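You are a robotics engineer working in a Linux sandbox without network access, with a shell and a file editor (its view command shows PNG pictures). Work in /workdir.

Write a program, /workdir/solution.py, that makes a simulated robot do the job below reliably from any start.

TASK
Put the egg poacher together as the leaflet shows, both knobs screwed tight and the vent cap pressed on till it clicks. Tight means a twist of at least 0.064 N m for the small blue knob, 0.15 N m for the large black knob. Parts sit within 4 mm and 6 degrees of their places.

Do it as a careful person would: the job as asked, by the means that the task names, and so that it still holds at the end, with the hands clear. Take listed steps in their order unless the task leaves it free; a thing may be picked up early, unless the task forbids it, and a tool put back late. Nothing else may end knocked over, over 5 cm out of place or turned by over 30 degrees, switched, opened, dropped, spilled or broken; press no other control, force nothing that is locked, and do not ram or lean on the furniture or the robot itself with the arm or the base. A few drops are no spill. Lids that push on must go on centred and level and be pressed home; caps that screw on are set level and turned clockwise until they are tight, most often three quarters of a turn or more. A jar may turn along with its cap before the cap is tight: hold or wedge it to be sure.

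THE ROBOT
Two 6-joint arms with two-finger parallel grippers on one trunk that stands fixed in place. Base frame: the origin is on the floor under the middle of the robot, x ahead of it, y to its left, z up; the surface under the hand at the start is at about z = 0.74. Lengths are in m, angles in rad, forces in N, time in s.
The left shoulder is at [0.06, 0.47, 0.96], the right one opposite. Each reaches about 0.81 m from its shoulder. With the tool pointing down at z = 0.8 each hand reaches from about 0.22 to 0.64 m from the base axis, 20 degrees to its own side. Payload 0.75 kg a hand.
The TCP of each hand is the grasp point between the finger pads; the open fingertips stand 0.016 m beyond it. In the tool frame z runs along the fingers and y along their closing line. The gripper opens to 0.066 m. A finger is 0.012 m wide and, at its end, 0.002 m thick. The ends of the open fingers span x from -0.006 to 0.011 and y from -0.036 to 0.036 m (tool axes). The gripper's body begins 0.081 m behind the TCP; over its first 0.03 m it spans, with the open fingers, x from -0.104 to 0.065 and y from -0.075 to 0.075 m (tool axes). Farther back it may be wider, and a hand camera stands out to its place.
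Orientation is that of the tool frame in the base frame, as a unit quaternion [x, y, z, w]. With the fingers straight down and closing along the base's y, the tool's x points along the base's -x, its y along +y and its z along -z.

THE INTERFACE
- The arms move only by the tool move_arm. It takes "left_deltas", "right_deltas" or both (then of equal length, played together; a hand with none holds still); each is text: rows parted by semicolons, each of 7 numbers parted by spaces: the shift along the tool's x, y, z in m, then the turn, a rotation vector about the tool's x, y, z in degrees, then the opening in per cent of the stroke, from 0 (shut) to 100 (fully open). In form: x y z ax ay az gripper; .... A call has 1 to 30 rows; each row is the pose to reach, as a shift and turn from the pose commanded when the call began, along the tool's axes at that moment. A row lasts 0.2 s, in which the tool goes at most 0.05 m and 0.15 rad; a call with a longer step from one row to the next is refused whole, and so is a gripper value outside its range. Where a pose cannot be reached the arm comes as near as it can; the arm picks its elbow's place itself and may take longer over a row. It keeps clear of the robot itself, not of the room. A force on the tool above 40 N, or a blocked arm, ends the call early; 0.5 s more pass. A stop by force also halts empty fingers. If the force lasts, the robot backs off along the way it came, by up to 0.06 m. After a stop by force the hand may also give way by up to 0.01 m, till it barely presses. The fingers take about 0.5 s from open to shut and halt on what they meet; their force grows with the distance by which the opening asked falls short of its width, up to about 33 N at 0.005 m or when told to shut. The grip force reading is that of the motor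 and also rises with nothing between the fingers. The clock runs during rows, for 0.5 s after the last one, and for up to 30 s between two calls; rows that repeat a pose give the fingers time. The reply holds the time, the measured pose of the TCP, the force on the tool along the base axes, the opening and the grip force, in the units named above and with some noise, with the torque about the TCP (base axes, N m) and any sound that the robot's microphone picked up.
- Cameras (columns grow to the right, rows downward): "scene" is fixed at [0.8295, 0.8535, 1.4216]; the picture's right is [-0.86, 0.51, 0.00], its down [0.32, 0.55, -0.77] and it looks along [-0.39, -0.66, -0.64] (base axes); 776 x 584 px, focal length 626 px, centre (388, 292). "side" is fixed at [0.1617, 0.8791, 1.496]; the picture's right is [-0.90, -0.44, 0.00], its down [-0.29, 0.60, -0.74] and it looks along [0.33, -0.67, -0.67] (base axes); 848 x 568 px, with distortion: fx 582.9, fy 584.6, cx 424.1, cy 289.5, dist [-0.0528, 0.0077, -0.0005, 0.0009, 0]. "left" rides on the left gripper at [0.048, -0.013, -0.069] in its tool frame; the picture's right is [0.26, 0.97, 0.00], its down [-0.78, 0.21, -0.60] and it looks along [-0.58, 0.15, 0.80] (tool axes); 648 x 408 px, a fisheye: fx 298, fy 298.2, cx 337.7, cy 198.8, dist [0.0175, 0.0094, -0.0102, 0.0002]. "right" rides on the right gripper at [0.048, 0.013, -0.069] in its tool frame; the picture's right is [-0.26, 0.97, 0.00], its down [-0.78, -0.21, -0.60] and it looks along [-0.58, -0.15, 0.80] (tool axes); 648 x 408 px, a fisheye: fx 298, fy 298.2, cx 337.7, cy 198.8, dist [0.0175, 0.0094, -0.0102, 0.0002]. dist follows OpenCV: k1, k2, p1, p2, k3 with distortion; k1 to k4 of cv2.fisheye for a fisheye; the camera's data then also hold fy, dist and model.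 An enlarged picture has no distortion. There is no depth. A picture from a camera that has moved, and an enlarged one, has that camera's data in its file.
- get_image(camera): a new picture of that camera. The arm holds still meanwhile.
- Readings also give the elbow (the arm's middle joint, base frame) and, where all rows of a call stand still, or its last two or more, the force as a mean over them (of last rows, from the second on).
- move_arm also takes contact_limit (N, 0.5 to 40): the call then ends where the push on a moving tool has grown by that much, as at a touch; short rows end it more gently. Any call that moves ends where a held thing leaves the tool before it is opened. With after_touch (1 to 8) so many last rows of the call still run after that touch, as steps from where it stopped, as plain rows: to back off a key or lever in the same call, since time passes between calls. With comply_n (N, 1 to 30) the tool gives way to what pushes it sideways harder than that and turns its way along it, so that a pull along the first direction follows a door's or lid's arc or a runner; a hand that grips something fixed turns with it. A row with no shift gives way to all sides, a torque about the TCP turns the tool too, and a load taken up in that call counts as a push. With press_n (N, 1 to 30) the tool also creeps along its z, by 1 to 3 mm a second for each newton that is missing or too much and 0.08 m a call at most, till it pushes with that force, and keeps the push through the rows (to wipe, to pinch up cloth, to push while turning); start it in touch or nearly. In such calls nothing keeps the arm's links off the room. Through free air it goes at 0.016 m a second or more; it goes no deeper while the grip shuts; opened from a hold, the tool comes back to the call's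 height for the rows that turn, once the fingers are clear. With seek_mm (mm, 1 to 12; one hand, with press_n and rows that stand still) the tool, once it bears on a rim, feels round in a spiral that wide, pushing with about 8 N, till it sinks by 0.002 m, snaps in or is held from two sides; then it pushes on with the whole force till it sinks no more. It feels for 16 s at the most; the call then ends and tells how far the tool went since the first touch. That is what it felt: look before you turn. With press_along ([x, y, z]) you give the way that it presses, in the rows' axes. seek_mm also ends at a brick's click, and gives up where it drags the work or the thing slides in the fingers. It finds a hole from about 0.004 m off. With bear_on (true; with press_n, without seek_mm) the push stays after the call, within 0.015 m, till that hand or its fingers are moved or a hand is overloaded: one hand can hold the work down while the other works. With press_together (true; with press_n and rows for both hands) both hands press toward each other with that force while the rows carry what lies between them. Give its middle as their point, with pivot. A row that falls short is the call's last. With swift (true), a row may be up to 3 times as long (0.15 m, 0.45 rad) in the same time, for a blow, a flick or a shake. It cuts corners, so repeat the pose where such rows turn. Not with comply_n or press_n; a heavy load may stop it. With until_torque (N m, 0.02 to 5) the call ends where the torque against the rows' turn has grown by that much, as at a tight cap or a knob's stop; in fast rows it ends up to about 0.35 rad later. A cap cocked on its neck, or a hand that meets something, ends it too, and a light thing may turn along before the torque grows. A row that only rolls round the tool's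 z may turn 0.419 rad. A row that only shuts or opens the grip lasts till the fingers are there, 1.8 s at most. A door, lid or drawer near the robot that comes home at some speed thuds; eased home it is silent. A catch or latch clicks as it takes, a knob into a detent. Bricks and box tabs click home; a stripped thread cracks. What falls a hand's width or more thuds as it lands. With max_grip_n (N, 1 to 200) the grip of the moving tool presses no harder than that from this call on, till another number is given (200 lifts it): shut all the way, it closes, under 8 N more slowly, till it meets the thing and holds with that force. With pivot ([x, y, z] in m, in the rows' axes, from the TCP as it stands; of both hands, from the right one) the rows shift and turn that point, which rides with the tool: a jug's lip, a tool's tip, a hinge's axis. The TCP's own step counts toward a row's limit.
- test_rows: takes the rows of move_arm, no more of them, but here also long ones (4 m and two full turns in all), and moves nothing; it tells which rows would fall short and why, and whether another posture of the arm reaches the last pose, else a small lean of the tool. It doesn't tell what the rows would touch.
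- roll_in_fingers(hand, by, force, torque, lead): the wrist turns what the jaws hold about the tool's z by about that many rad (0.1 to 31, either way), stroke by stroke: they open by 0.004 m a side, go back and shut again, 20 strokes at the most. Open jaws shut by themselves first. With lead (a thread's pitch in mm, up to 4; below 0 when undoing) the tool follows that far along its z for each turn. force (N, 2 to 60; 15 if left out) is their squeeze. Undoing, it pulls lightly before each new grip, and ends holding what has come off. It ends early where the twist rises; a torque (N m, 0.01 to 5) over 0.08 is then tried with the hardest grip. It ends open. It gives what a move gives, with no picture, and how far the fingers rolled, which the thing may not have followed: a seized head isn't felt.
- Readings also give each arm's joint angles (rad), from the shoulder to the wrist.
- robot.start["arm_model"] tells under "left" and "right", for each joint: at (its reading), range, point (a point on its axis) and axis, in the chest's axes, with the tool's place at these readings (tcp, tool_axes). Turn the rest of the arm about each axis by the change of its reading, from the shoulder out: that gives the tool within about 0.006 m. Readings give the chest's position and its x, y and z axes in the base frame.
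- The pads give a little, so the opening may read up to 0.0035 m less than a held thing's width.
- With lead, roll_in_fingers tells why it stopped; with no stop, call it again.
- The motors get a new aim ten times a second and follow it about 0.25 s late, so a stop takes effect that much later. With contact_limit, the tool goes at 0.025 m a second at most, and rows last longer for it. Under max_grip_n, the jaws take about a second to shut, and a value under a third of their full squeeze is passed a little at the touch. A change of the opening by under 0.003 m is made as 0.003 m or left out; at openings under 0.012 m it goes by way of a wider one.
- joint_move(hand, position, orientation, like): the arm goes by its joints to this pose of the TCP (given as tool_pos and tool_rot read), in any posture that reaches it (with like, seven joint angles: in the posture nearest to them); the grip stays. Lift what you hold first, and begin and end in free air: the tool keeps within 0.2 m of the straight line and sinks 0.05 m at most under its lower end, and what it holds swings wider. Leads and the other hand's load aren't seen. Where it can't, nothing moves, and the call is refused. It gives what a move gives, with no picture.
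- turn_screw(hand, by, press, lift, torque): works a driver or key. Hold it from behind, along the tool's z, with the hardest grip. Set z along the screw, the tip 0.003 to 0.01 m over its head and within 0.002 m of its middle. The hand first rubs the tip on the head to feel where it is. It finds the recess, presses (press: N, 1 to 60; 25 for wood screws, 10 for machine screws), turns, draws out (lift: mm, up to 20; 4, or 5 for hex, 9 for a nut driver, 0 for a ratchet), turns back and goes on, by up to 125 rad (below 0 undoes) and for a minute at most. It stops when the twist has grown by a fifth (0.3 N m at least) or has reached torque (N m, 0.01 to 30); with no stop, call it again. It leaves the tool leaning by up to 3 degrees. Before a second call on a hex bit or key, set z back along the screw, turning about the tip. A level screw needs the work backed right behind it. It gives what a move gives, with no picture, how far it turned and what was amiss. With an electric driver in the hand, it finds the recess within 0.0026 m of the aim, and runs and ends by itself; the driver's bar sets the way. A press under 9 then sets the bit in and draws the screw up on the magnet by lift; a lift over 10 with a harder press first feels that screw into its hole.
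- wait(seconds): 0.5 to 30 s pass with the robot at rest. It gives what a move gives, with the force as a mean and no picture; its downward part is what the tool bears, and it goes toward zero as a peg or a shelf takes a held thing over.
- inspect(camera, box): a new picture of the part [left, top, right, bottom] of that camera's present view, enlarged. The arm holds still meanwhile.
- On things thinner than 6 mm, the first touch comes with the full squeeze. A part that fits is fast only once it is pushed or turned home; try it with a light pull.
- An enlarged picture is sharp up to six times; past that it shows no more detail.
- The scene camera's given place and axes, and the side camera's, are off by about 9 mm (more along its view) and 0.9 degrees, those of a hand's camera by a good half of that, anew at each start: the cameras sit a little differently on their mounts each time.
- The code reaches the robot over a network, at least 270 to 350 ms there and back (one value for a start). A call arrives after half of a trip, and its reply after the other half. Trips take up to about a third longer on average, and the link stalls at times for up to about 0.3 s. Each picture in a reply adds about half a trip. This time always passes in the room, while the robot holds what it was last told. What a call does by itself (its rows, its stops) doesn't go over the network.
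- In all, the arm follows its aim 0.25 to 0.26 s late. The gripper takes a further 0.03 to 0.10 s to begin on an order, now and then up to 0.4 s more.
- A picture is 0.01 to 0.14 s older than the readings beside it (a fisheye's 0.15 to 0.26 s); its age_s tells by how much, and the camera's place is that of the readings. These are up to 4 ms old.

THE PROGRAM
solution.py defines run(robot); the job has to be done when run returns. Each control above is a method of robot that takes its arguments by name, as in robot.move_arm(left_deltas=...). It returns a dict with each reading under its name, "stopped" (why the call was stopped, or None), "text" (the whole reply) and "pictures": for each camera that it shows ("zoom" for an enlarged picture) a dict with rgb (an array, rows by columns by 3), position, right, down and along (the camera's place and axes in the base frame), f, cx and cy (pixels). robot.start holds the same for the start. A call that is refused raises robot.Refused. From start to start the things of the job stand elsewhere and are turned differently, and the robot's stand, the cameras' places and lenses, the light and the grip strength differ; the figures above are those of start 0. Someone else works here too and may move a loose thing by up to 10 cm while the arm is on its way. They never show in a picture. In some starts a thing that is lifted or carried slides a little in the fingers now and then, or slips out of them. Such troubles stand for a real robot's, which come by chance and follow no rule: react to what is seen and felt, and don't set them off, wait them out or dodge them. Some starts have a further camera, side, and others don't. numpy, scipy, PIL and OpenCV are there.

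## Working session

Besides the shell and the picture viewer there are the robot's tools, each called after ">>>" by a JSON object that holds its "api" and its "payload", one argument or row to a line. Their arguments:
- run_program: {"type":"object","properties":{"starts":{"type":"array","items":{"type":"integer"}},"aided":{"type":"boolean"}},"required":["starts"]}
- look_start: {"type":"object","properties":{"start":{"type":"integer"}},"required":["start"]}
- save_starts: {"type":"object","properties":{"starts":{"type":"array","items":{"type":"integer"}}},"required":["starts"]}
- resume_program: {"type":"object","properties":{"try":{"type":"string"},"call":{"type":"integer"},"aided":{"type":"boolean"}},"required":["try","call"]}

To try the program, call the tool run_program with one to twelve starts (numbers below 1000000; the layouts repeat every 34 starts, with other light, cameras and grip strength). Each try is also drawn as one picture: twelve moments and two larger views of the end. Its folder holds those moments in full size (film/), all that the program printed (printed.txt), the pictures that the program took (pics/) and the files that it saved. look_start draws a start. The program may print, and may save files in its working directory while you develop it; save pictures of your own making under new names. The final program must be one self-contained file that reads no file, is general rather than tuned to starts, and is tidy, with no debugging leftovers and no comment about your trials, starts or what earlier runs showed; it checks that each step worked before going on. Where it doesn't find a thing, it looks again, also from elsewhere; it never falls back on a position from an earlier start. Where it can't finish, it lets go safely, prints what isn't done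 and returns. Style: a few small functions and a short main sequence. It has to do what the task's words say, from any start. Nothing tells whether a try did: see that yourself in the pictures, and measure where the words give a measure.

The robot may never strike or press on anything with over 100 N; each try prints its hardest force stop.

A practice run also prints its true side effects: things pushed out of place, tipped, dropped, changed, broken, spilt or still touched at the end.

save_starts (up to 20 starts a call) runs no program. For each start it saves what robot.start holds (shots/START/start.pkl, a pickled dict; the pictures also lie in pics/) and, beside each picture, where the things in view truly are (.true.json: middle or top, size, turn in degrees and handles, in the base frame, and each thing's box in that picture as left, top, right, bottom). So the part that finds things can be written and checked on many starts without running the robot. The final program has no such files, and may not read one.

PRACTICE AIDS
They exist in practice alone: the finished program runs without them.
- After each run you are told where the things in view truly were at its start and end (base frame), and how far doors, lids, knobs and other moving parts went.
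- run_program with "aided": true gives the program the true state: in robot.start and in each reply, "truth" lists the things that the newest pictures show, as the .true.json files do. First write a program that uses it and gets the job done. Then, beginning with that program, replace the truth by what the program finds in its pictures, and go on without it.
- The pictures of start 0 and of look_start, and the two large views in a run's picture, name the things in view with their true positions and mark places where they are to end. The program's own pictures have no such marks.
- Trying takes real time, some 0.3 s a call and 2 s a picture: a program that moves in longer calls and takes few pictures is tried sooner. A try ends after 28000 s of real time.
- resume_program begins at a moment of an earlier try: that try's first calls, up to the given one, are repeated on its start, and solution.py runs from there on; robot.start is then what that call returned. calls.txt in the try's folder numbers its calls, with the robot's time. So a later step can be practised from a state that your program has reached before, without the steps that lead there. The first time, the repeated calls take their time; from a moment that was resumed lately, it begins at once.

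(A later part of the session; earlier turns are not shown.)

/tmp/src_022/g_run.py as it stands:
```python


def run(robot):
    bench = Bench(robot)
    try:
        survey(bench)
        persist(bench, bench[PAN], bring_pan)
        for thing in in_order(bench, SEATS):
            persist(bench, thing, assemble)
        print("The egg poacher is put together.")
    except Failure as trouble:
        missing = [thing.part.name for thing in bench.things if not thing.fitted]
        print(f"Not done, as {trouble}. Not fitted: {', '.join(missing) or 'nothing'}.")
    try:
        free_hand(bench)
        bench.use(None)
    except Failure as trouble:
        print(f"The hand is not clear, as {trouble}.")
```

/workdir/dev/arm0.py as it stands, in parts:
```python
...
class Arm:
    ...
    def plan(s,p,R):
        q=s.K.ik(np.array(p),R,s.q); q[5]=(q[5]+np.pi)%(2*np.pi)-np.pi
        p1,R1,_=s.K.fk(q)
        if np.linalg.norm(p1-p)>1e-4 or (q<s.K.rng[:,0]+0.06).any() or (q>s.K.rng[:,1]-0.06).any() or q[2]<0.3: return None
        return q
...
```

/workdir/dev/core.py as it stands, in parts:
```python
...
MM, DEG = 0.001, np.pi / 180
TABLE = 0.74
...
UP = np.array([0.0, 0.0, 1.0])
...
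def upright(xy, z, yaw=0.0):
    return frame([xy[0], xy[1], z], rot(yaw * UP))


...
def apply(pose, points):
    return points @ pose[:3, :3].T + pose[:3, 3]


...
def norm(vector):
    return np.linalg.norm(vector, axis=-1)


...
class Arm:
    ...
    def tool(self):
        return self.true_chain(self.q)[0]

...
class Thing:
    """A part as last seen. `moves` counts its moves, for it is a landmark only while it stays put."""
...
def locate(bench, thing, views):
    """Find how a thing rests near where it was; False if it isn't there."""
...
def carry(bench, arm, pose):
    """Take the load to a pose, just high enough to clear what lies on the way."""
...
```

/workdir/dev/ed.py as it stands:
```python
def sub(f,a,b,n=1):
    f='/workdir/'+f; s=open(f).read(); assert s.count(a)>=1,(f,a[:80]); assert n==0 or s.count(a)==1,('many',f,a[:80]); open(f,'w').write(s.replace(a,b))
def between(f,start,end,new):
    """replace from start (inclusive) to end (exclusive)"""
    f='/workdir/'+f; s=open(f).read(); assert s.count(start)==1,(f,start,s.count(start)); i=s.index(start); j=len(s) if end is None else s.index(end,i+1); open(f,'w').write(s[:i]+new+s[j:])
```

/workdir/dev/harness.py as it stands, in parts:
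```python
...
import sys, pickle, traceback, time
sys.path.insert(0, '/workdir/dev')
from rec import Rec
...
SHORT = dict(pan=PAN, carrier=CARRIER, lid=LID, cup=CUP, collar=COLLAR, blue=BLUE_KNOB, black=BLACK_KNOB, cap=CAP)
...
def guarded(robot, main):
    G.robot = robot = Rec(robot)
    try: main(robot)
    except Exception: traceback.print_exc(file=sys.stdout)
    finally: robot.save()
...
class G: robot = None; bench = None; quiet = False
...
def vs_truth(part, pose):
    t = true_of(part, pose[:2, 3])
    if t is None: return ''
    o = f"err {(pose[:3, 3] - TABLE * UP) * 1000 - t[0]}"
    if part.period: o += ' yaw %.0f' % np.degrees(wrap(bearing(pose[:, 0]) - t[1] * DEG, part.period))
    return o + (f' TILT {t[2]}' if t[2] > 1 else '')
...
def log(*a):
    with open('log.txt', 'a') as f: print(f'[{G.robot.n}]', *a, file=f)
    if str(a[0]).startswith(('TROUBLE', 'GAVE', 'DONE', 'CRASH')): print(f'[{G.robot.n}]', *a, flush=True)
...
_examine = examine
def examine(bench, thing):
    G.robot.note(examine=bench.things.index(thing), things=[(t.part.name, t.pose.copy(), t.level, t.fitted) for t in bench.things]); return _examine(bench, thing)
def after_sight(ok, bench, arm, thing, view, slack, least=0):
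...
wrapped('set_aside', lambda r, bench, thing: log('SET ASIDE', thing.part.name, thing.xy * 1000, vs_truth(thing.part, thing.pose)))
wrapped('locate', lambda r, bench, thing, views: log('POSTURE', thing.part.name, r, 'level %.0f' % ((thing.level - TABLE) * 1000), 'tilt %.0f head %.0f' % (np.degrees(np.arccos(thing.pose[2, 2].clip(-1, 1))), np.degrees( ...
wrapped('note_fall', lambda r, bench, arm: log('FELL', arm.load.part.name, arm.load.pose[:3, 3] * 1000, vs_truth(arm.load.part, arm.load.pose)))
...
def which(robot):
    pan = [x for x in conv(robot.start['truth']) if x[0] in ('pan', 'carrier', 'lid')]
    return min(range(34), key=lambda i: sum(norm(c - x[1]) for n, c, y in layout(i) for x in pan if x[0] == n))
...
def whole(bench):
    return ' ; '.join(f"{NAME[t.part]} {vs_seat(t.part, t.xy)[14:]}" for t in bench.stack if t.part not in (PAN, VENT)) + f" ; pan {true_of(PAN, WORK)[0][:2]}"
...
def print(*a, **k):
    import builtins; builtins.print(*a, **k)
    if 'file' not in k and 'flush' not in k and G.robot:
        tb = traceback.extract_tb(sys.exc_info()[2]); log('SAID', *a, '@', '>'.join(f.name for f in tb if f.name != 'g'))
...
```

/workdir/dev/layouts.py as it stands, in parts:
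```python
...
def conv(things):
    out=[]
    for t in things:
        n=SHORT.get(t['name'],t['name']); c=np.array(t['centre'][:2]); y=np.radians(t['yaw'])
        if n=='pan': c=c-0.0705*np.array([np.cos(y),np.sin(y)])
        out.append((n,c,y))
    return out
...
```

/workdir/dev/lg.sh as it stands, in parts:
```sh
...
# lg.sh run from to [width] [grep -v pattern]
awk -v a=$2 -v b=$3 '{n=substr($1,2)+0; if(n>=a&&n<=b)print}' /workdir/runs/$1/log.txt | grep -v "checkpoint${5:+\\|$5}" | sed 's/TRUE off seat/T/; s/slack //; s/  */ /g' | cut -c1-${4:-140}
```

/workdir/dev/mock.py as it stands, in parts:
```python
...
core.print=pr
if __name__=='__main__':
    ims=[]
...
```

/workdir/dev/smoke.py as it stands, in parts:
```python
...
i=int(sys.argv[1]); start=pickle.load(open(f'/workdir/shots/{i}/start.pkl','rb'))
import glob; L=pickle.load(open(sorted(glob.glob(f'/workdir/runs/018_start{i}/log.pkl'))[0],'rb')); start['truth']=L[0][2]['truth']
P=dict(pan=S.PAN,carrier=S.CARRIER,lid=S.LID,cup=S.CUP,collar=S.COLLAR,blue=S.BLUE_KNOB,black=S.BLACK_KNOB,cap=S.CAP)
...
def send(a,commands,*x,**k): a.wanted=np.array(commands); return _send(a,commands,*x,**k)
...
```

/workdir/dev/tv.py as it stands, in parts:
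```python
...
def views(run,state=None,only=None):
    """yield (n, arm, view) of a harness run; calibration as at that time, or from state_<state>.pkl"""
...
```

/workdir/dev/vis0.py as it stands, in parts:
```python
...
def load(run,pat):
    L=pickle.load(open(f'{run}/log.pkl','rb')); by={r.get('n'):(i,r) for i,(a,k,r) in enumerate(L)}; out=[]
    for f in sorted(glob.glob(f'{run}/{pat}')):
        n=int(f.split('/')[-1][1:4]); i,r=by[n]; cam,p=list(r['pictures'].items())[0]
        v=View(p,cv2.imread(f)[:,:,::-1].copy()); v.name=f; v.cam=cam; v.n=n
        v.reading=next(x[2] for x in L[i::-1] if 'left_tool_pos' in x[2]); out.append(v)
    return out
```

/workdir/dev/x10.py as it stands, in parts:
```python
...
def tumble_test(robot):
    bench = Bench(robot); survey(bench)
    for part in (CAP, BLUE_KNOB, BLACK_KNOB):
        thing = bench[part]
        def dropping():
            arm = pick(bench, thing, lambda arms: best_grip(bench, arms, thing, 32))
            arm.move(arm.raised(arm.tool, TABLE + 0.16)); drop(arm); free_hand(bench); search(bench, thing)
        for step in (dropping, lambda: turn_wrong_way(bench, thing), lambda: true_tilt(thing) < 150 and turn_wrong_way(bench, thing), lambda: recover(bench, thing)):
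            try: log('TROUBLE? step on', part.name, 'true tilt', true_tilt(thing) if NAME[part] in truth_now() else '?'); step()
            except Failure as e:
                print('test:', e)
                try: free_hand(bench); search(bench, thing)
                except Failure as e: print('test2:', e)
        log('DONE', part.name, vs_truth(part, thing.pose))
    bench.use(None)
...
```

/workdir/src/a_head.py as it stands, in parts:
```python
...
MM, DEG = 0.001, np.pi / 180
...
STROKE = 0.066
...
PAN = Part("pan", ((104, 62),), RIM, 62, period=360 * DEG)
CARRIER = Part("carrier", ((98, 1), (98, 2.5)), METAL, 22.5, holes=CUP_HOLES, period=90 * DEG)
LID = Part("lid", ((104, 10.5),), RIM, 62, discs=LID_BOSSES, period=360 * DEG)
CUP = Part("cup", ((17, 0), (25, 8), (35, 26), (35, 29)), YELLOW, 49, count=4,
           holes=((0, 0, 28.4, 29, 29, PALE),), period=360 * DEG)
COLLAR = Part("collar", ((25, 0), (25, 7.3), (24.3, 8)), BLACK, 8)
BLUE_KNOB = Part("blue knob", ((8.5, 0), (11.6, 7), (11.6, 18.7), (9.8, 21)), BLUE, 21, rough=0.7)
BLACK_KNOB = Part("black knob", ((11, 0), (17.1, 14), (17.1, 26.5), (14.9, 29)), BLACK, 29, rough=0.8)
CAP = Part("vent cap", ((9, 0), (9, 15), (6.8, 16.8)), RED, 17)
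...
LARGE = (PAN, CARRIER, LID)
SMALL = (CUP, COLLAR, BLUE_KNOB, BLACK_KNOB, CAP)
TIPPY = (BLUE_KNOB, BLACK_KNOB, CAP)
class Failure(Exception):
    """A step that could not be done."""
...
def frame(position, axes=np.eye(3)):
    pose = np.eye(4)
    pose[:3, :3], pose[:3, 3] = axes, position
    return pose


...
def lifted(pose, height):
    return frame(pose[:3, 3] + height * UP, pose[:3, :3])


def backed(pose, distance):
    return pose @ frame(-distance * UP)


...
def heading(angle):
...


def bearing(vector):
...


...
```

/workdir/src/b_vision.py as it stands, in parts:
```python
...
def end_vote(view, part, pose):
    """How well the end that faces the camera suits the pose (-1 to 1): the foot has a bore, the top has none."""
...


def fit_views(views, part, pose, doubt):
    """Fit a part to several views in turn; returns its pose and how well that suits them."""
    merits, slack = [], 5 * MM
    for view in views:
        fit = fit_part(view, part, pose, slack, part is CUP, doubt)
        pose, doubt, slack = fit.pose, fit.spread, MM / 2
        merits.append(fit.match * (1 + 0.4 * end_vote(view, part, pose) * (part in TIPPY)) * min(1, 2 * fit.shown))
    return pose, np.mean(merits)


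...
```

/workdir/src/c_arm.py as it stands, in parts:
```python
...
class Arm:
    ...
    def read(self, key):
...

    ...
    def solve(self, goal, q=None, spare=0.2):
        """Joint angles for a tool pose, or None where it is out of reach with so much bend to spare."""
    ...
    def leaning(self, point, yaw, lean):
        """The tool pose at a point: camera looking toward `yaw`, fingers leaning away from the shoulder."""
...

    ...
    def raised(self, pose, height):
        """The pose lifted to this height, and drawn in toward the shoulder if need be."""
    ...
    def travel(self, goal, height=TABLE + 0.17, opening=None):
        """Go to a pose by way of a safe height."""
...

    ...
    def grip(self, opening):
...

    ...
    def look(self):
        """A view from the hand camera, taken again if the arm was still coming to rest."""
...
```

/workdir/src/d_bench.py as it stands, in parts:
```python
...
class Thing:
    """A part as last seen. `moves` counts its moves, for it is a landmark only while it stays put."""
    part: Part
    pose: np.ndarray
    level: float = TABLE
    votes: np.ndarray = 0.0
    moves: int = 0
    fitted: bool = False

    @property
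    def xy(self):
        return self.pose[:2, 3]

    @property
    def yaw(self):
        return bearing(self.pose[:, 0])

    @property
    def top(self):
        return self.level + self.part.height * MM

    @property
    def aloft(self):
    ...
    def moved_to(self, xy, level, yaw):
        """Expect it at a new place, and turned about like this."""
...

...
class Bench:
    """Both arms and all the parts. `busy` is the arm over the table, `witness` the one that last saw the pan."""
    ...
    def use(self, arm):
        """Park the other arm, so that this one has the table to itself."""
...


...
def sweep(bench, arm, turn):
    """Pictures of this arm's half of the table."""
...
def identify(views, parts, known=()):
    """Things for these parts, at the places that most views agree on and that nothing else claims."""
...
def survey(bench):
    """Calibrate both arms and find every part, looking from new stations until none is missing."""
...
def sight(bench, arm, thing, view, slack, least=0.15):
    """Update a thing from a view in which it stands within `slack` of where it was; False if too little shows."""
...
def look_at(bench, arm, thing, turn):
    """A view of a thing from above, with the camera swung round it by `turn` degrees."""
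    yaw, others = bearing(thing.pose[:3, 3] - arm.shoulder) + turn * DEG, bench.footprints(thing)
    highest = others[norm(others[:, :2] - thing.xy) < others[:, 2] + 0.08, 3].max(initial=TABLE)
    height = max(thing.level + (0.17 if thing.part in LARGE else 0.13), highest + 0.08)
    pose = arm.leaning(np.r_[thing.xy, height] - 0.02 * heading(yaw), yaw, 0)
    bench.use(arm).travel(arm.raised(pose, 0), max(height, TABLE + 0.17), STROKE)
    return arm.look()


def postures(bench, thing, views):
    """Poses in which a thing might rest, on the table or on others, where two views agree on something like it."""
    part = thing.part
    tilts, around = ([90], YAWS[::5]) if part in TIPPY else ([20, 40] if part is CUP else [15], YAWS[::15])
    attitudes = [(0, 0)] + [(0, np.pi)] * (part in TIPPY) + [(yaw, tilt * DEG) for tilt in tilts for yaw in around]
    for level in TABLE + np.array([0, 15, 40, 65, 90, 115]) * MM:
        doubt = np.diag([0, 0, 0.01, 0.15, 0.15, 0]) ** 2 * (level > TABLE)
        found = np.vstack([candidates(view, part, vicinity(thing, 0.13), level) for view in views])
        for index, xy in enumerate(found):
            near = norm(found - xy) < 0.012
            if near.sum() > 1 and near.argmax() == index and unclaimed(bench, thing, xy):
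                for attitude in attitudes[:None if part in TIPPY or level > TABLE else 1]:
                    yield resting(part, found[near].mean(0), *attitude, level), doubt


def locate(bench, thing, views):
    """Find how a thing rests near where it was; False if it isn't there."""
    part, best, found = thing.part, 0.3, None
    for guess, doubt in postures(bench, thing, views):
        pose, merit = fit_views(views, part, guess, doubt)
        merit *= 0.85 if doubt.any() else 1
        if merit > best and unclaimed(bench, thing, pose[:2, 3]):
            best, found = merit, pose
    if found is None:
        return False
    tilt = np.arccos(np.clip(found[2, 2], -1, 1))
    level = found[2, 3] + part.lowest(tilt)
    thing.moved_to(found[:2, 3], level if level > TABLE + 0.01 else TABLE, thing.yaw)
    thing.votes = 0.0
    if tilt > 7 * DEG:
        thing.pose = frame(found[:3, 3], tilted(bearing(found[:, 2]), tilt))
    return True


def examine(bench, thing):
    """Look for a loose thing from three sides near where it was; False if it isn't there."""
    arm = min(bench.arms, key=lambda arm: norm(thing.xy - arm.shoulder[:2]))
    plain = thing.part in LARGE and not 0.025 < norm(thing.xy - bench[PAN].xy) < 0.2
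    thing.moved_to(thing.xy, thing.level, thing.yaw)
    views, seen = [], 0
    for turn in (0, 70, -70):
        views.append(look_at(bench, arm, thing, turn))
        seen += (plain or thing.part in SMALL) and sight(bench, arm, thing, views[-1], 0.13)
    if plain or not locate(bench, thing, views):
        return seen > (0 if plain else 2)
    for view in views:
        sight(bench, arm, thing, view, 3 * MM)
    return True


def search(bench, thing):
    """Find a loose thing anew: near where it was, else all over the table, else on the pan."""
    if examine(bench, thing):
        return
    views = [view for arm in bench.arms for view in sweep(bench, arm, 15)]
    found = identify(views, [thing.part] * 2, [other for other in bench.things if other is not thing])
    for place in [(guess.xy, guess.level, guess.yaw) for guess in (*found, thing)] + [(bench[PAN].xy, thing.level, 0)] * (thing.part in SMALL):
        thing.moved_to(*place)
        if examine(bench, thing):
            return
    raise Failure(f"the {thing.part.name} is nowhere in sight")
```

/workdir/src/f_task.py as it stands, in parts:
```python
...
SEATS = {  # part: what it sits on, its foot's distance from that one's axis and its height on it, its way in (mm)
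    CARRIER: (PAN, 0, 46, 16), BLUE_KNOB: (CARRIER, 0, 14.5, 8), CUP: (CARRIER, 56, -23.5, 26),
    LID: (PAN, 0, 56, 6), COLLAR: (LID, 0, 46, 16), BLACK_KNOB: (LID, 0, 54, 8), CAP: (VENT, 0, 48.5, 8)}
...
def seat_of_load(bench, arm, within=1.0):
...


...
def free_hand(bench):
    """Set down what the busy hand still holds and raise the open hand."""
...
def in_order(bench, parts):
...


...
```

```bash
cd /workdir; export OMP_NUM_THREADS=1; cat > dev/episodes.py <<'EOF'
"""Replay recorded examine episodes through locate: episodes.py part-of(0/1) run..."""
import sys,re; sys.path.insert(0,'/workdir/dev')
import core; from tv import *; from layouts import SHORT as LONG
N={v:k for k,v in P.items()}
class B(Bench):
    def __init__(s,things): s.things=things
def old_episodes(run):
    out=[]; seq=[]
    for l in open(run+'/log.txt'):
        m=re.match(r'\[(\d+)\] POSTURE (blue knob|black knob|vent cap) (True|False)',l)
        if m and 'level' not in l: out.append((int(m[1]),PARTS[m[2]],m[3]))
        m=re.match(r'\[(\d+)\]  sight . (cup|collar|blue knob|black knob|vent cap) slack 130 (True|False)',l)
        if m:
            seq.append((int(m[1]),m[2],m[3]))
            if len(seq)==3: out.append((seq[2][0],PARTS[m[2]],'/'.join(s[2][0] for s in seq))); seq=[]
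    return out
def truths(vs):
    T={}
    for v in vs:
        t=v.truth; t=t['things'] if isinstance(t,dict) else t
        for x in t:
            if LONG.get(x['name']) in P: T[(x['name'],round(x['centre'][0],2),round(x['centre'][1],2))]=x
    return list(T.values())
def report(tag,bench,thing,vs,T):
    part=thing.part; t0=time.time(); seen=[]; real=core.fit_views
    def spy(views,part,pose,doubt):
        r=real(views,part,pose,doubt); seen.append((r[1]*(0.85 if doubt.any() else 1),r[0],doubt.any())); return r
    core.fit_views=spy; ok=core.locate(bench,thing,vs); core.fit_views=real
    mid=apply(thing.pose,part.height*MM/2*UP); mine=[x for x in T if P[LONG[x['name']]] is part]
    t=min(mine,key=lambda x:norm(np.array(x['centre'])-mid)) if mine else None
    tilt=np.degrees(np.arccos(thing.pose[2,2].clip(-1,1))); seen.sort(key=lambda s:-s[0])
    other=next((s for s in seen if norm(s[1][:3,3]-seen[0][1][:3,3])>.008 or norm(s[1][:3,2]-seen[0][1][:3,2])>.35),(0,))
    e=(mid-t['centre'])*1000 if t else np.full(3,999.); bad=not ok or t is None or abs(tilt-t['tilt'])>8 or norm(e)>14
    print(tag,N[part],ok,'merit %.2f/%.2f'%(seen[0][0] if seen else 0,other[0]),'level %.0f tilt %.0f'%((thing.level-TABLE)*1000,tilt),'true tilt',t and t['tilt'],'z %.0f'%(t['centre'][2]*1000-740) if t else '','err',e.round(),'n',len(seen),'%.0fs'%(time.time()-t0),'BAD'*bool(bad),flush=True)
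    return ok
def old(run,only=None):
    L=pickle.load(open(run+'/log.pkl','rb')); ns=[k['view'] for name,k,r in L if name=='note' and 'view' in k]
    for n,part,was in old_episodes(run):
        if only and n not in only: continue
        three=[x for x in ns if x<=n][-3:]; vs=[v for _,a,v in views(run,only=three)]; T=truths(vs)
        xy=vs[0].tool[:2,3]-.02*vs[0].tool[:2,0]
        things=[Thing(P[nm],upright(c,TABLE,y)) for x in T for nm,c,y in conv([x])]
        own=min([t for t in things if t.part is part],key=lambda t:norm(t.xy-xy),default=None)
        thing=Thing(part,upright(vs[2].tool[:2,3]-.02*vs[2].tool[:2,0],TABLE))
        bench=B([t for t in things if t is not own]+[thing]); report(f'{run[5:]} {n} {was}',bench,thing,vs,T)
        yield thing,vs
if __name__=='__main__':
    for run in sys.argv[2:][int(sys.argv[1])::2]: list(old(run))
EOF
(timeout 550 python3 dev/episodes.py 0 runs/022_start183 runs/022_start171 runs/021_start142 runs/021_start155 > /tmp/a0.txt 2>&1 &); timeout 550 python3 dev/episodes.py 1 runs/022_start183 runs/022_start171 runs/021_start142 runs/021_start155 > /tmp/a1.txt 2>&1; sleep 5; cat /tmp/a0.txt /tmp/a1.txt | cut -c1-170
```

```text
022_start183 343 F/F/F cup True merit 0.56/0.19 level 29 tilt 36 true tilt 37 z 60 err [-3.  1. -1.] n 68 2s 
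022_start183 380 F/F/F cup True merit 0.55/0.19 level 29 tilt 36 true tilt 37 z 60 err [-3.  1. -1.] n 51 2s 
022_start183 417 F/F/F cup True merit 0.56/0.19 level 29 tilt 36 true tilt 37 z 60 err [-3.  1. -1.] n 51 2s 
022_start183 454 F/F/F cup True merit 0.54/0.18 level 29 tilt 36 true tilt 37 z 60 err [-3.  1. -2.] n 34 1s 
022_start183 491 F/F/F cup True merit 0.55/0.18 level 29 tilt 36 true tilt 37 z 60 err [-3.  1. -1.] n 51 2s 
022_start183 528 F/F/F cup True merit 0.55/0.20 level 29 tilt 36 true tilt 37 z 60 err [-3.  1. -1.] n 51 2s 
022_start183 565 F/F/F cup True merit 0.57/0.20 level 29 tilt 36 true tilt 37 z 60 err [-3.  1. -2.] n 68 2s 
021_start142 52 True cap True merit 1.13/0.54 level 0 tilt 0 true tilt 0 z 8 err [ 2. -0.  0.] n 104 4s 
021_start142 80 True cap True merit 0.91/0.54 level 0 tilt 90 true tilt 90 z 9 err [ 2.  0. -1.] n 78 3s 
021_start142 110 True cap True merit 0.85/0.62 level 0 tilt 90 true tilt 90 z 9 err [ 2.  1. -1.] n 130 5s 
021_start142 117 True cap True merit 0.90/0.50 level 0 tilt 90 true tilt 90 z 9 err [ 2.  0. -1.] n 104 4s 
021_start142 144 True cap True merit 0.86/0.63 level 0 tilt 90 true tilt 90 z 9 err [ 1. -0. -2.] n 104 4s 
021_start142 171 True cap True merit 0.97/0.48 level 0 tilt 0 true tilt 0 z 8 err [2. 0. 0.] n 104 4s 
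021_start142 199 True blue True merit 1.04/0.40 level 0 tilt 0 true tilt 0 z 10 err [2. 0. 0.] n 52 2s 
021_start142 228 True blue True merit 0.94/0.41 level 0 tilt 0 true tilt 0 z 10 err [2. 1. 0.] n 52 2s 
021_start142 257 True blue True merit 0.94/0.42 level 0 tilt 0 true tilt 0 z 10 err [2. 0. 0.] n 78 2s 
021_start142 264 True blue True merit 0.92/0.39 level 0 tilt 0 true tilt 0 z 10 err [2. 0. 0.] n 130 4s 
021_start142 290 True black True merit 1.01/0.64 level 0 tilt 180 true tilt 180 z 14 err [1. 1. 1.] n 208 6s 
021_start142 321 True black True merit 1.03/0.71 level 0 tilt 180 true tilt 180 z 14 err [2. 1. 1.] n 104 3s 
021_start142 328 True black True merit 1.06/0.74 level 0 tilt 180 true tilt 180 z 14 err [1. 1. 1.] n 130 4s 
021_start142 357 True black True merit 0.68/0.28 level 0 tilt 90 true tilt 90 z 18 err [ 2.  1. -1.] n 78 3s 
021_start142 384 True black True merit 0.77/0.36 level 0 tilt 0 true tilt 0 z 14 err [1. 1. 0.] n 104 4s 
022_start171 350 T/T/T cup True merit 0.67/0.17 level 21 tilt 0 true tilt 0 z 48 err [ 5. -1. -3.] n 52 2s 
022_start171 544 T/T/F collar True merit 0.56/0.36 level 95 tilt 10 true tilt 10 z 104 err [-3. -2. -1.] n 65 2s 
022_start171 567 F/F/F collar True merit 0.49/0.16 level 94 tilt 9 true tilt 10 z 103 err [-4. -1. -1.] n 18 1s 
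022_start171 602 F/F/F collar True merit 0.30/0.29 level 57 tilt 0 true tilt 10 z 103 err [-17. -17. -42.] n 37 1s BAD
022_start171 609 F/F/F collar False merit 0.23/0.13 level 0 tilt 0 true tilt 10 z 103 err [297. 382. -99.] n 37 1s BAD
022_start171 615 F/F/F collar True merit 0.52/0.20 level 95 tilt 9 true tilt 10 z 103 err [-4. -1. -0.] n 27 1s 
022_start171 622 F/F/F collar True merit 0.49/0.19 level 95 tilt 9 true tilt 10 z 103 err [-4. -1. -0.] n 36 1s 
022_start171 658 F/F/F collar False merit 0.00/0.00 level 0 tilt 0 true tilt 10 z 103 err [125.  38. -99.] n 0 0s BAD
022_start171 664 F/F/F collar False merit 0.27/0.17 level 0 tilt 0 true tilt 10 z 103 err [300. 381. -99.] n 28 1s BAD
022_start171 670 F/F/F collar True merit 0.54/0.17 level 95 tilt 9 true tilt 10 z 103 err [-4. -1. -0.] n 18 1s 
022_start171 677 F/F/F collar True merit 0.47/0.17 level 94 tilt 9 true tilt 10 z 103 err [-4. -1. -1.] n 9 1s 
022_start171 713 F/F/F collar False merit 0.00/0.00 level 0 tilt 0 true tilt 10 z 103 err [128.  38. -99.] n 0 0s BAD
022_start171 719 F/F/F collar True merit 0.36/0.26 level 13 tilt 35 true tilt 10 z 103 err [396. 346. -73.] n 37 1s BAD
022_start171 725 F/F/F collar True merit 0.54/0.16 level 95 tilt 9 true tilt 10 z 103 err [-4. -1. -0.] n 27 1s 
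022_start171 732 F/F/F collar False merit 0.19/0.12 level 0 tilt 0 true tilt 10 z 103 err [ -7.   3. -99.] n 18 1s BAD
022_start171 767 F/F/F collar True merit 0.35/0.30 level 48 tilt 0 true tilt 10 z 103 err [-72.  20. -51.] n 28 1s BAD
022_start171 774 F/F/F collar True merit 0.55/0.17 level 94 tilt 9 true tilt 10 z 103 err [-3. -1. -1.] n 36 1s 
022_start171 781 F/F/F collar False merit 0.13/0.13 level 0 tilt 0 true tilt 10 z 103 err [ -6.   3. -99.] n 9 1s BAD
022_start171 817 F/F/F collar True merit 0.49/0.14 level 95 tilt 9 true tilt 10 z 103 err [-3. -1. -1.] n 45 1s 
022_start171 824 F/F/F collar False merit 0.10/0.09 level 0 tilt 0 true tilt 10 z 103 err [ -6.   3. -99.] n 9 1s BAD
022_start171 860 F/F/F collar True merit 0.42/0.21 level 95 tilt 9 true tilt 10 z 103 err [-3. -1. -0.] n 27 1s 
021_start155 54 True cap True merit 1.03/0.49 level 0 tilt 0 true tilt 0 z 8 err [-4.  3.  0.] n 104 4s 
021_start155 82 True cap True merit 0.88/0.50 level 0 tilt 90 true tilt 90 z 9 err [-4.  3. -2.] n 130 5s 
021_start155 94 True cap True merit 0.83/0.67 level 0 tilt 90 true tilt 90 z 9 err [-5.  3. -3.] n 78 3s 
021_start155 101 True cap True merit 0.95/0.59 level 0 tilt 90 true tilt 90 z 9 err [-5.  3. -3.] n 78 3s 
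021_start155 108 True cap True merit 0.97/0.62 level 0 tilt 90 true tilt 90 z 9 err [-5.  3. -2.] n 104 4s 
021_start155 133 True blue True merit 0.95/0.43 level 0 tilt 0 true tilt 0 z 10 err [ 4. -1.  0.] n 104 3s 
021_start155 165 True blue True merit 0.76/0.36 level 0 tilt 90 true tilt 90 z 12 err [-6.  3. -1.] n 78 3s 
021_start155 195 True blue True merit 0.78/0.38 level 0 tilt 90 true tilt 90 z 12 err [-5.  3. -1.] n 104 3s 
021_start155 202 True blue True merit 0.82/0.44 level 0 tilt 90 true tilt 90 z 12 err [-5.  3. -2.] n 104 3s 
021_start155 227 True blue True merit 0.77/0.40 level 0 tilt 90 true tilt 90 z 12 err [-5.  4. -1.] n 130 5s 
021_start155 255 True blue True merit 0.92/0.39 level 0 tilt 0 true tilt 0 z 10 err [-5.  3.  0.] n 78 3s 
021_start155 279 True black True merit 0.82/0.35 level 0 tilt 0 true tilt 0 z 14 err [-4.  3.  0.] n 52 2s 
021_start155 308 True black True merit 0.70/0.27 level 0 tilt 90 true tilt 90 z 18 err [-4.  3. -2.] n 52 2s 
021_start155 336 True black True merit 0.79/0.36 level 0 tilt 0 true tilt 0 z 14 err [-5.  3.  0.] n 78 3s 
021_start155 343 True black True merit 0.78/0.36 level 0 tilt 0 true tilt 0 z 14 err [-5.  3.  0.] n 78 2s 
```

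```bash
cd /workdir; export OMP_NUM_THREADS=1; python3 - <<'EOF'
import sys; sys.path.insert(0,'/workdir/dev')
from ed import *
sub('src/d_bench.py','thing.part, 0.3, None','thing.part, 0.38, None')
EOF
bash dev/build.sh; R=$(grep -l "slack 130\|POSTURE" runs/02*/log.txt | sed 's/.log.txt//' | grep -v "start183\|start171\|start142\|start155"); (timeout 550 python3 dev/episodes.py 0 $R > /tmp/a0.txt 2>&1 &); timeout 550 python3 dev/episodes.py 1 $R > /tmp/a1.txt 2>&1; sleep 20; cat /tmp/a0.txt /tmp/a1.txt | wc -l;  cat /tmp/a0.txt /tmp/a1.txt | grep "BAD\|merit 0.[0-5]\|Error" | cut -c1-150
```

```text
80
020_start124 361 T/T/T cup True merit 0.70/0.17 level 0 tilt 0 true tilt 0 z 24 err [17.  1.  0.] n 18 1s BAD
020_start129 351 T/F/F cup True merit 0.48/0.38 level 0 tilt 0 true tilt 0 z 24 err [5. 6. 0.] n 18 1s 
020_start129 362 T/F/F cup True merit 0.41/0.32 level 0 tilt 0 true tilt 0 z 24 err [5. 6. 0.] n 18 1s 
020_start129 373 T/F/F cup False merit 0.38/0.31 level 0 tilt 0 true tilt 0 z 24 err [-110.   86.    0.] n 18 1s BAD
020_start129 384 T/F/F cup True merit 0.47/0.37 level 0 tilt 0 true tilt 0 z 24 err [6. 5. 0.] n 18 1s 
020_start129 722 F/F/F cap False merit 0.00/0.00 level 0 tilt 0 true tilt 90 z 9 err [-263. -101.   -1.] n 0 0s BAD
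020_start129 815 T/T/F cap True merit 0.54/0.42 level 0 tilt 90 true tilt 86 z 9 err [ 5.  4. -3.] n 130 4s 
020_start133 297 T/F/F cup False merit 0.00/0.00 level 0 tilt 0 true tilt 0 z 24 err [-127.   68.    0.] n 0 0s BAD
020_start133 615 F/F/F cap False merit 0.25/0.23 level 0 tilt 0 true tilt 0 z 8 err [-113.  130.    0.] n 78 2s BAD
021_start147 347 T/T/F cup True merit 0.45/0.39 level 0 tilt 0 true tilt 0 z 24 err [-1.  3.  0.] n 52 2s 
021_start147 354 T/T/F cup True merit 0.50/0.40 level 0 tilt 0 true tilt 0 z 24 err [-1.  2.  0.] n 18 1s 
021_start147 361 T/T/F cup True merit 0.44/0.33 level 0 tilt 0 true tilt 0 z 24 err [-5.  5.  0.] n 17 1s 
021_start147 368 T/T/F cup True merit 0.47/0.39 level 0 tilt 0 true tilt 0 z 24 err [-1.  2.  0.] n 18 1s 
021_start147 375 T/T/F cup True merit 0.55/0.47 level 0 tilt 0 true tilt 0 z 24 err [-1.  2.  0.] n 18 1s 
021_start147 382 T/T/F cup True merit 0.53/0.49 level 0 tilt 0 true tilt 0 z 24 err [0. 1. 0.] n 18 1s 
021_start147 389 T/T/F cup True merit 0.52/0.41 level 0 tilt 0 true tilt 0 z 24 err [-1.  3.  0.] n 18 1s 
020_start111 480 F/F/F black False merit 0.23/0.16 level 0 tilt 0 true tilt 180 z 14 err [233. -55.   0.] n 78 4s BAD
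020_start128 415 T/T/F cup True merit 0.47/0.40 level 0 tilt 0 true tilt 0 z 24 err [ 6. -1.  0.] n 18 1s 
021_start140 446 T/F/F cup True merit 0.44/0.10 level 0 tilt 0 true tilt 0 z 24 err [ 7. -1.  0.] n 18 1s 
021_start140 889 True cap False merit 0.18/0.16 level 0 tilt 0 true tilt 0 z 8 err [-407. 1183.    0.] n 78 3s BAD
021_start140 896 True cap False merit 0.31/0.28 level 0 tilt 0 true tilt 0 z 8 err [-437. 1185.    0.] n 260 9s BAD
021_start140 903 True cap False merit 0.31/0.28 level 0 tilt 0 true tilt 0 z 8 err [-441. 1184.    0.] n 286 11s BAD
021_start140 910 True cap False merit 0.27/0.26 level 0 tilt 0 true tilt 0 z 8 err [-447. 1188.    0.] n 286 10s BAD
021_start140 917 True cap False merit 0.22/0.19 level 0 tilt 0 true tilt 0 z 8 err [-446. 1185.    0.] n 78 3s BAD
021_start140 924 True cap False merit 0.32/0.28 level 0 tilt 0 true tilt 0 z 8 err [-440. 1185.    0.] n 234 9s BAD
021_start140 931 True cap False merit 0.31/0.30 level 0 tilt 0 true tilt 0 z 8 err [-440. 1187.    0.] n 260 10s BAD
021_start150 601 False cap True merit 0.49/0.33 level 103 tilt 7 true tilt 0 z 113 err [ 0. -2. -1.] n 156 5s 
022_start170 542 True cap False merit 0.00/0.00 level 0 tilt 0 true tilt 0 z 8 err [-197.  -58.    0.] n 0 0s BAD
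022_start170 549 True cap False merit 0.00/0.00 level 0 tilt 0 true tilt 0 z 8 err [-192.  -57.    0.] n 0 0s BAD
022_start170 556 True cap False merit 0.00/0.00 level 0 tilt 0 true tilt 0 z 8 err [-197.  -56.    0.] n 0 0s BAD
022_start170 563 True cap False merit 0.00/0.00 level 0 tilt 0 true tilt 0 z 8 err [-188.  -55.    0.] n 0 0s BAD
022_start170 570 True cap False merit 0.00/0.00 level 0 tilt 0 true tilt 0 z 8 err [-202.  -59.    0.] n 0 0s BAD
022_start170 577 True cap False merit 0.00/0.00 level 0 tilt 0 true tilt 0 z 8 err [-193.  -55.    0.] n 0 0s BAD
022_start170 584 True cap False merit 0.00/0.00 level 0 tilt 0 true tilt 0 z 8 err [-192.  -57.    0.] n 0 0s BAD
022_start175 361 T/T/F cup True merit 0.51/0.14 level 0 tilt 0 true tilt 0 z 24 err [-3. -0.  0.] n 18 1s 
```

```bash
cd /workdir; export OMP_NUM_THREADS=1; python3 - <<'EOF'
import sys; sys.path.insert(0,'/workdir/dev')
from ed import *
sub('src/b_vision.py','''    merits, slack = [], 5 * MM
''','''    merit, shown, slack = 0, 0, 5 * MM
''')
sub('src/b_vision.py','''        merits.append(fit.match * (1 + 0.4 * end_vote(view, part, pose) * (part in TIPPY)) * min(1, 2 * fit.shown))
    return pose, np.mean(merits)
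''','''        merit += fit.match * fit.shown * (1 + 0.4 * end_vote(view, part, pose) * (part in TIPPY))
        shown += fit.shown
    return pose, merit / max(shown, 2)
''')
sub('src/d_bench.py','if tilt > 7 * DEG:','if tilt * part.radius > 3 * MM:')
between('src/d_bench.py','    height = max(thing.level + (0.17','def postures(','''    height = max(0.17 if thing.part in LARGE else 0.13, highest + 0.08 - thing.level)
    for lean in np.array([0, 10, 20, 30]) * DEG:
        pose = backed(arm.leaning(np.r_[thing.xy, thing.level] - 0.02 * heading(yaw), yaw, lean), height / np.cos(lean))
        if arm.solve(pose) is not None:
            break
    bench.use(arm).travel(arm.raised(pose, 0), max(pose[2, 3], TABLE + 0.17), STROKE)
    return arm.look()


''')
between('src/d_bench.py','    views, seen = [], 0','def search(','''    views, seen = [], False
    for turn in (0, 70, -70):
        views.append(look_at(bench, arm, thing, turn))
        seen |= (plain or thing.part in SMALL) and sight(bench, arm, thing, views[-1], 0.13)
    if not plain and (seen := locate(bench, thing, views)):
        for view in views:
            sight(bench, arm, thing, view, 3 * MM)
    return seen


''')
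EOF
python3 --version; bash dev/build.sh; R=$(grep -l "slack 130\|POSTURE" runs/02*/log.txt | sed 's/.log.txt//' | grep -v "start142\|start155\|start169"); (timeout 550 python3 dev/episodes.py 0 $R > /tmp/a0.txt 2>&1 &); timeout 550 python3 dev/episodes.py 1 $R > /tmp/a1.txt 2>&1; sleep 30; cat /tmp/a0.txt /tmp/a1.txt | wc -l;  cat /tmp/a0.txt /tmp/a1.txt | grep "BAD\|Error" | grep -v "merit 0.[012]" | cut -c1-150;  cat /tmp/a0.txt /tmp/a1.txt | grep -v "BAD" | awk '{print $4=="cap"||$4=="cup"||$4=="collar"||$4=="blue"||$4=="black"?$4:"?", $7}' | sort | tr '\n' ';'
```

```text
Python 3.13.15
102
020_start119 744 T/F/T cap True merit 0.78/0.45 level 94 tilt 0 true tilt 10 z 111 err [ 2. -5. -9.] n 78 3s BAD
020_start119 757 F/T/T cap True merit 0.87/0.42 level 94 tilt 0 true tilt 10 z 111 err [ 2. -4. -8.] n 78 4s BAD
020_start124 361 T/T/T cup True merit 0.70/0.17 level 0 tilt 0 true tilt 0 z 24 err [17.  1.  0.] n 18 1s BAD
020_start133 615 F/F/F cap False merit 0.38/0.35 level 0 tilt 0 true tilt 0 z 8 err [-113.  130.    0.] n 78 2s BAD
021_start140 896 True cap False merit 0.31/0.28 level 0 tilt 0 true tilt 0 z 8 err [-437. 1185.    0.] n 260 10s BAD
021_start140 903 True cap False merit 0.31/0.28 level 0 tilt 0 true tilt 0 z 8 err [-441. 1184.    0.] n 286 11s BAD
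021_start140 924 True cap False merit 0.32/0.28 level 0 tilt 0 true tilt 0 z 8 err [-440. 1185.    0.] n 234 10s BAD
021_start140 931 True cap False merit 0.31/0.30 level 0 tilt 0 true tilt 0 z 8 err [-440. 1187.    0.] n 260 14s BAD
022_start171 602 F/F/F collar False merit 0.32/0.29 level 0 tilt 0 true tilt 10 z 103 err [-111.  -39.  -99.] n 37 2s BAD
022_start171 719 F/F/F collar False merit 0.36/0.25 level 0 tilt 0 true tilt 10 z 103 err [301. 381. -99.] n 37 2s BAD
022_start171 767 F/F/F collar False merit 0.37/0.28 level 0 tilt 0 true tilt 10 z 103 err [-110.  -38.  -99.] n 28 2s BAD
black 0.75/0.34;black 1.00/0.62;black 1.07/0.63;blue 0.63/0.38;blue 0.66/0.39;blue 0.69/0.37;blue 0.69/0.39;blue 0.70/0.40;blue 0.71/0.50;blue 0.71/0.50;blue 0.72/0.45;blue 0.73/0.54;blue 0.74/0.37;blue 0.76/0.44;blue 0.82/0.37;blue 0.83/0.39;blue 0.97/0.39;blue 1.04/0.37;cap 0.55/0.43;cap 0.67/0.50;cap 0.69/0.46;cap 0.69/0.50;cap 0.87/0.42;cap 0.91/0.51;cap 0.98/0.50;cap 1.00/0.51;cap 1.06/0.50;collar 0.42/0.21;collar 0.47/0.17;collar 0.49/0.15;collar 0.49/0.16;collar 0.49/0.19;collar 0.52/0.20;collar 0.54/0.16;collar 0.54/0.17;collar 0.55/0.17;collar 0.56/0.37;cup 0.41/0.32;cup 0.44/0.33;cup 0.45/0.33;cup 0.48/0.38;cup 0.50/0.36;cup 0.50/0.38;cup 0.51/0.37;cup 0.52/0.10;cup 0.52/0.42;cup 0.53/0.40;cup 0.54/0.13;cup 0.54/0.18;cup 0.54/0.48;cup 0.55/0.18;cup 0.55/0.19;cup 0.55/0.20;cup 0.56/0.19;cup 0.56/0.19;cup 0.57/0.20;cup 0.57/0.42;cup 0.58/0.46;cup 0.67/0.17;cup 0.67/0.19;cup 0.69/0.09;cup 0.70/0.17;cup 0.72/0.14;cup 0.72/0.15;cup 0.72/0.21;cup 0.73/0.21;cup 0.78/0.18;cup 0.79/0.22;cup 0.82/0.22;cup 0.83/0.22;cup 0.85/0.23;
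```

```bash
cd /workdir; export OMP_NUM_THREADS=1; python3 - <<'EOF'
import sys; sys.path.insert(0,'/workdir/dev')
from ed import *
sub('src/d_bench.py','''def locate(bench, thing, views):
    """Find how a thing rests near where it was; False if it isn't there."""
    part, best, found = thing.part, 0.38, None''','''def locate(bench, thing, views, least):
    """Find how a thing rests near where it was; False if nothing there matches it by the least merit."""
    part, best, found = thing.part, least, None''')
between('src/d_bench.py','def examine(',None,'''def examine(bench, thing, place, least):
    """Look for a loose thing from three sides near a place; False if it isn't there."""
    thing.moved_to(*place)
    arm = min(bench.arms, key=lambda arm: norm(thing.xy - arm.shoulder[:2]))
    plain = thing.part in LARGE and not 0.025 < norm(thing.xy - bench[PAN].xy) < 0.2
    views, seen = [], False
    for turn in (0, 70, -70):
        views.append(look_at(bench, arm, thing, turn))
        if plain or thing.part in SMALL:
            seen |= sight(bench, arm, thing, views[-1], 0.13)
    if plain:
        return seen
    return locate(bench, thing, views, least) and sum(sight(bench, arm, thing, view, 3 * MM) for view in views) > 0


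def search(bench, thing):
    """Find a loose thing anew: near where it was, else all over the table, else on the pan."""
    last = thing.place
    if examine(bench, thing, last, 0.48):
        return
    views = [view for arm in bench.arms for view in sweep(bench, arm, 15)]
    found = identify(views, [thing.part] * 2, [other for other in bench.things if other is not thing])
    trials = [(guess.place, 0.42) for guess in found] + [(last, 0.36)]
    if thing.part in SMALL:
        trials.append(((bench[PAN].xy, TABLE, 0), 0.36))
    if not any(examine(bench, thing, *trial) for trial in trials):
        thing.moved_to(*last)
        raise Failure(f"the {thing.part.name} is nowhere in sight")


''')
sub('src/d_bench.py','''    @property
    def top(self):''','''    @property
    def place(self):
        return self.xy, self.level, self.yaw

    @property
    def top(self):''')
sub('src/f_task.py','thing.moved_to(thing.xy, thing.level, thing.yaw)','thing.moved_to(*thing.place)')
sub('dev/harness.py',"lambda r, bench, thing, views: log('POSTURE'","lambda r, bench, thing, views, least: log('POSTURE'")
sub('dev/harness.py',"def examine(bench, thing):","def examine(bench, thing, *a):")
sub('dev/harness.py',"return _examine(bench, thing)","return _examine(bench, thing, *a)")
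sub('dev/episodes.py',"core.locate(bench,thing,vs)","core.locate(bench,thing,vs,.36)")
EOF
cat > dev/x11.py <<'EOF'
_run = run
def drop(arm):
    arm.send([arm.command] * 3, min(STROKE, float(arm.read('opening')) + 0.014)); arm.grip(0)
_offer = offer
def offer(bench, arm):
    part = arm.load.part
    if G.plan.get(part) and arm.reading['time_s'] < 1000:
        far = G.plan[part].pop(0) * MM; seat = seat_of_load(bench, arm)
        way = bearing(arm.load.xy - seat[:2, 3]) if far > 0.03 else G.rng.uniform(0, 7)
        carry(bench, arm, lifted(frame(seat[:3, 3] + far * heading(way), seat[:3, :3]), SEATS[part][3] * MM + 0.025))
        drop(arm); log('DROPPED', part.name, far * 1000, 't %.0f' % arm.reading['time_s']); raise Failure('it was dropped on purpose')
    return _offer(bench, arm)
def first_drops(**k): return {SHORT[n]: v for n, v in k.items()}
PLANS = {  # layout: (parts, drops)
    1: ('cups', first_drops(carrier=[8], cup=[12, 18, 25, 45, 8, 15])),
    2: ('cups', first_drops(carrier=[50], cup=[15, 20, 10, 70, 28, 14])),
    3: ('cups', first_drops(carrier=[120], cup=[20, 14, 35, 10, 24, 16])),
    5: ('cups', first_drops(blue=[3], cup=[16, 22, 28, 55, 12, 19])),
    7: ('cups', first_drops(carrier=[18], blue=[10], cup=[24, 17, 13, 40, 21])),
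    8: ('lid', first_drops(lid=[8], collar=[5, 15], black=[2, 10], cap=[2, 10])),
    9: ('lid', first_drops(lid=[50], collar=[10, 40], black=[5, 40], cap=[4, 40])),
    10: ('lid', first_drops(lid=[130], collar=[8, 65], black=[3, 20], cap=[1, 20])),
    12: ('lid', first_drops(lid=[18], collar=[12, 25], black=[8, 1], cap=[6, 3])),
    13: ('lid', first_drops(lid=[90], collar=[20, 3], black=[15, 6], cap=[15, 50])),
}
fasten_really = fasten
def fasten(bench, knob):
    if G.plan is G.none: fasten_really(bench, knob)
def main(robot):
    i = which(robot); G.rng = np.random.default_rng(i); G.plan = G.none = {}
    if i not in PLANS:
        _run(robot); return log('END', 't %.0f' % G.bench.left.reading['time_s'], whole(G.bench))
    kind, G.plan = PLANS[i]
    bench = Bench(robot); survey(bench); persist(bench, bench[PAN], bring_pan)
    counts = {}
    for thing in in_order(bench, (CARRIER, BLUE_KNOB, CUP) if kind == 'cups' else (LID, COLLAR, BLACK_KNOB, CAP)):
        if max(a.reading['time_s'] for a in bench.arms) > 1200: break
        if thing.part is CUP:
            counts.setdefault('all', G.plan[CUP]); G.plan[CUP], counts['all'] = counts['all'][:2], counts['all'][2:]
        try: persist(bench, thing, assemble)
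        except Failure as e:
            log('GAVE UP', e)
            try: free_hand(bench)
            except Failure: pass
            if thing.part in LARGE: break
    log('END', 't %.0f' % G.bench.left.reading['time_s'], whole(G.bench))
_persist = persist
def persist(bench, thing, step):
    global TRIES
    TRIES = 6 if G.plan is not G.none else 8
    return _persist(bench, thing, step)
_recover = recover
def recover(bench, thing):
    if G.plan is not G.none and max(a.reading['time_s'] for a in bench.arms) > 1300: raise Failure('time is up')
    _recover(bench, thing); log('RECOVERED', thing.part.name, 'level %.0f' % (1000 * (thing.level - TABLE)), vs_truth(thing.part, thing.pose))
def run(robot): guarded(robot, main)
EOF
bash dev/build.sh src/g_run.py dev/harness.py dev/x11.py; ls runs | grep 018; timeout 500 python3 dev/smoke.py 1 2>&1 | tail -12 | cut -c1-200; grep "DROPPED\|RECOVERED\|GAVE\|SAID\|END" /tmp/smoke/log.txt | cut -c1-170 | head -40
```

```text
018_start0
018_start1
018_start10
018_start13
018_start16
018_start2
018_start21
018_start23
018_start27
018_start30
018_start32
018_start5
Trying again, as no grip reaches the cup.
Trying again, as no grip reaches the cup.
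Trying again, as no grip reaches the cup.
[256] GAVE UP the cup could not be handled
Trying again, as it was dropped on purpose.
Trying again, as no grip reaches the cup.
Trying again, as no grip reaches the cup.
Trying again, as no grip reaches the cup.
Trying again, as no grip reaches the cup.
Trying again, as no grip reaches the cup.
[310] GAVE UP the cup could not be handled
smoke ended, robot time 503, cpu 90
[76] DROPPED carrier 8.0 t 99
[76] SAID Trying again, as it was dropped on purpose. @ persist>assemble>install>set_in>offer
[85] RECOVERED carrier level 46 err [-202.2 -298.5   46.2] yaw 41
[164] DROPPED cup 12.0 t 226
[164] SAID Trying again, as it was dropped on purpose. @ persist>assemble>install>set_in>offer
[173] RECOVERED cup level 0 err [-351.3 -159.8    0.5] yaw -65
[173] SAID Trying again, as no grip reaches the cup. @ persist>assemble>install>fetch>set_aside>pick
[180] RECOVERED cup level 0 err [-351.3 -159.8    0.5] yaw -65
[180] SAID Trying again, as no grip reaches the cup. @ persist>assemble>install>fetch>set_aside>pick
[187] RECOVERED cup level 0 err [-351.3 -159.8    0.5] yaw -65
[187] SAID Trying again, as no grip reaches the cup. @ persist>assemble>install>fetch>set_aside>pick
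[194] RECOVERED cup level 0 err [-351.3 -159.8    0.5] yaw -65
[194] SAID Trying again, as no grip reaches the cup. @ persist>assemble>install>fetch>set_aside>pick
[201] RECOVERED cup level 0 err [-351.3 -159.8    0.5] yaw -65
[201] SAID Trying again, as no grip reaches the cup. @ persist>assemble>install>fetch>set_aside>pick
[201] GAVE UP the cup could not be handled
[219] DROPPED cup 25.0 t 304
[219] SAID Trying again, as it was dropped on purpose. @ persist>assemble>install>set_in>offer
[228] RECOVERED cup level 0 err [-349.2 -142.8    0.5] yaw -65
[228] SAID Trying again, as no grip reaches the cup. @ persist>assemble>install>fetch>set_aside>pick
[235] RECOVERED cup level 0 err [-349.2 -142.8    0.5] yaw -65
[235] SAID Trying again, as no grip reaches the cup. @ persist>assemble>install>fetch>set_aside>pick
[242] RECOVERED cup level 0 err [-349.2 -142.8    0.5] yaw -65
[242] SAID Trying again, as no grip reaches the cup. @ persist>assemble>install>fetch>set_aside>pick
[249] RECOVERED cup level 0 err [-349.2 -142.8    0.5] yaw -65
[249] SAID Trying again, as no grip reaches the cup. @ persist>assemble>install>fetch>set_aside>pick
[256] RECOVERED cup level 0 err [-349.2 -142.8    0.5] yaw -65
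[256] SAID Trying again, as no grip reaches the cup. @ persist>assemble>install>fetch>set_aside>pick
[256] GAVE UP the cup could not be handled
[273] DROPPED cup 8.0 t 377
[273] SAID Trying again, as it was dropped on purpose. @ persist>assemble>install>set_in>offer
[282] RECOVERED cup level 0 err [-355.  -161.3    0.5] yaw -65
[282] SAID Trying again, as no grip reaches the cup. @ persist>assemble>install>fetch>set_aside>pick
[289] RECOVERED cup level 0 err [-355.  -161.3    0.5] yaw -65
[289] SAID Trying again, as no grip reaches the cup. @ persist>assemble>install>fetch>set_aside>pick
[296] RECOVERED cup level 0 err [-355.  -161.3    0.5] yaw -65
[296] SAID Trying again, as no grip reaches the cup. @ persist>assemble>install>fetch>set_aside>pick
[303] RECOVERED cup level 0 err [-355.  -161.3    0.5] yaw -65
[303] SAID Trying again, as no grip reaches the cup. @ persist>assemble>install>fetch>set_aside>pick
[310] RECOVERED cup level 0 err [-355.  -161.3    0.5] yaw -65
```

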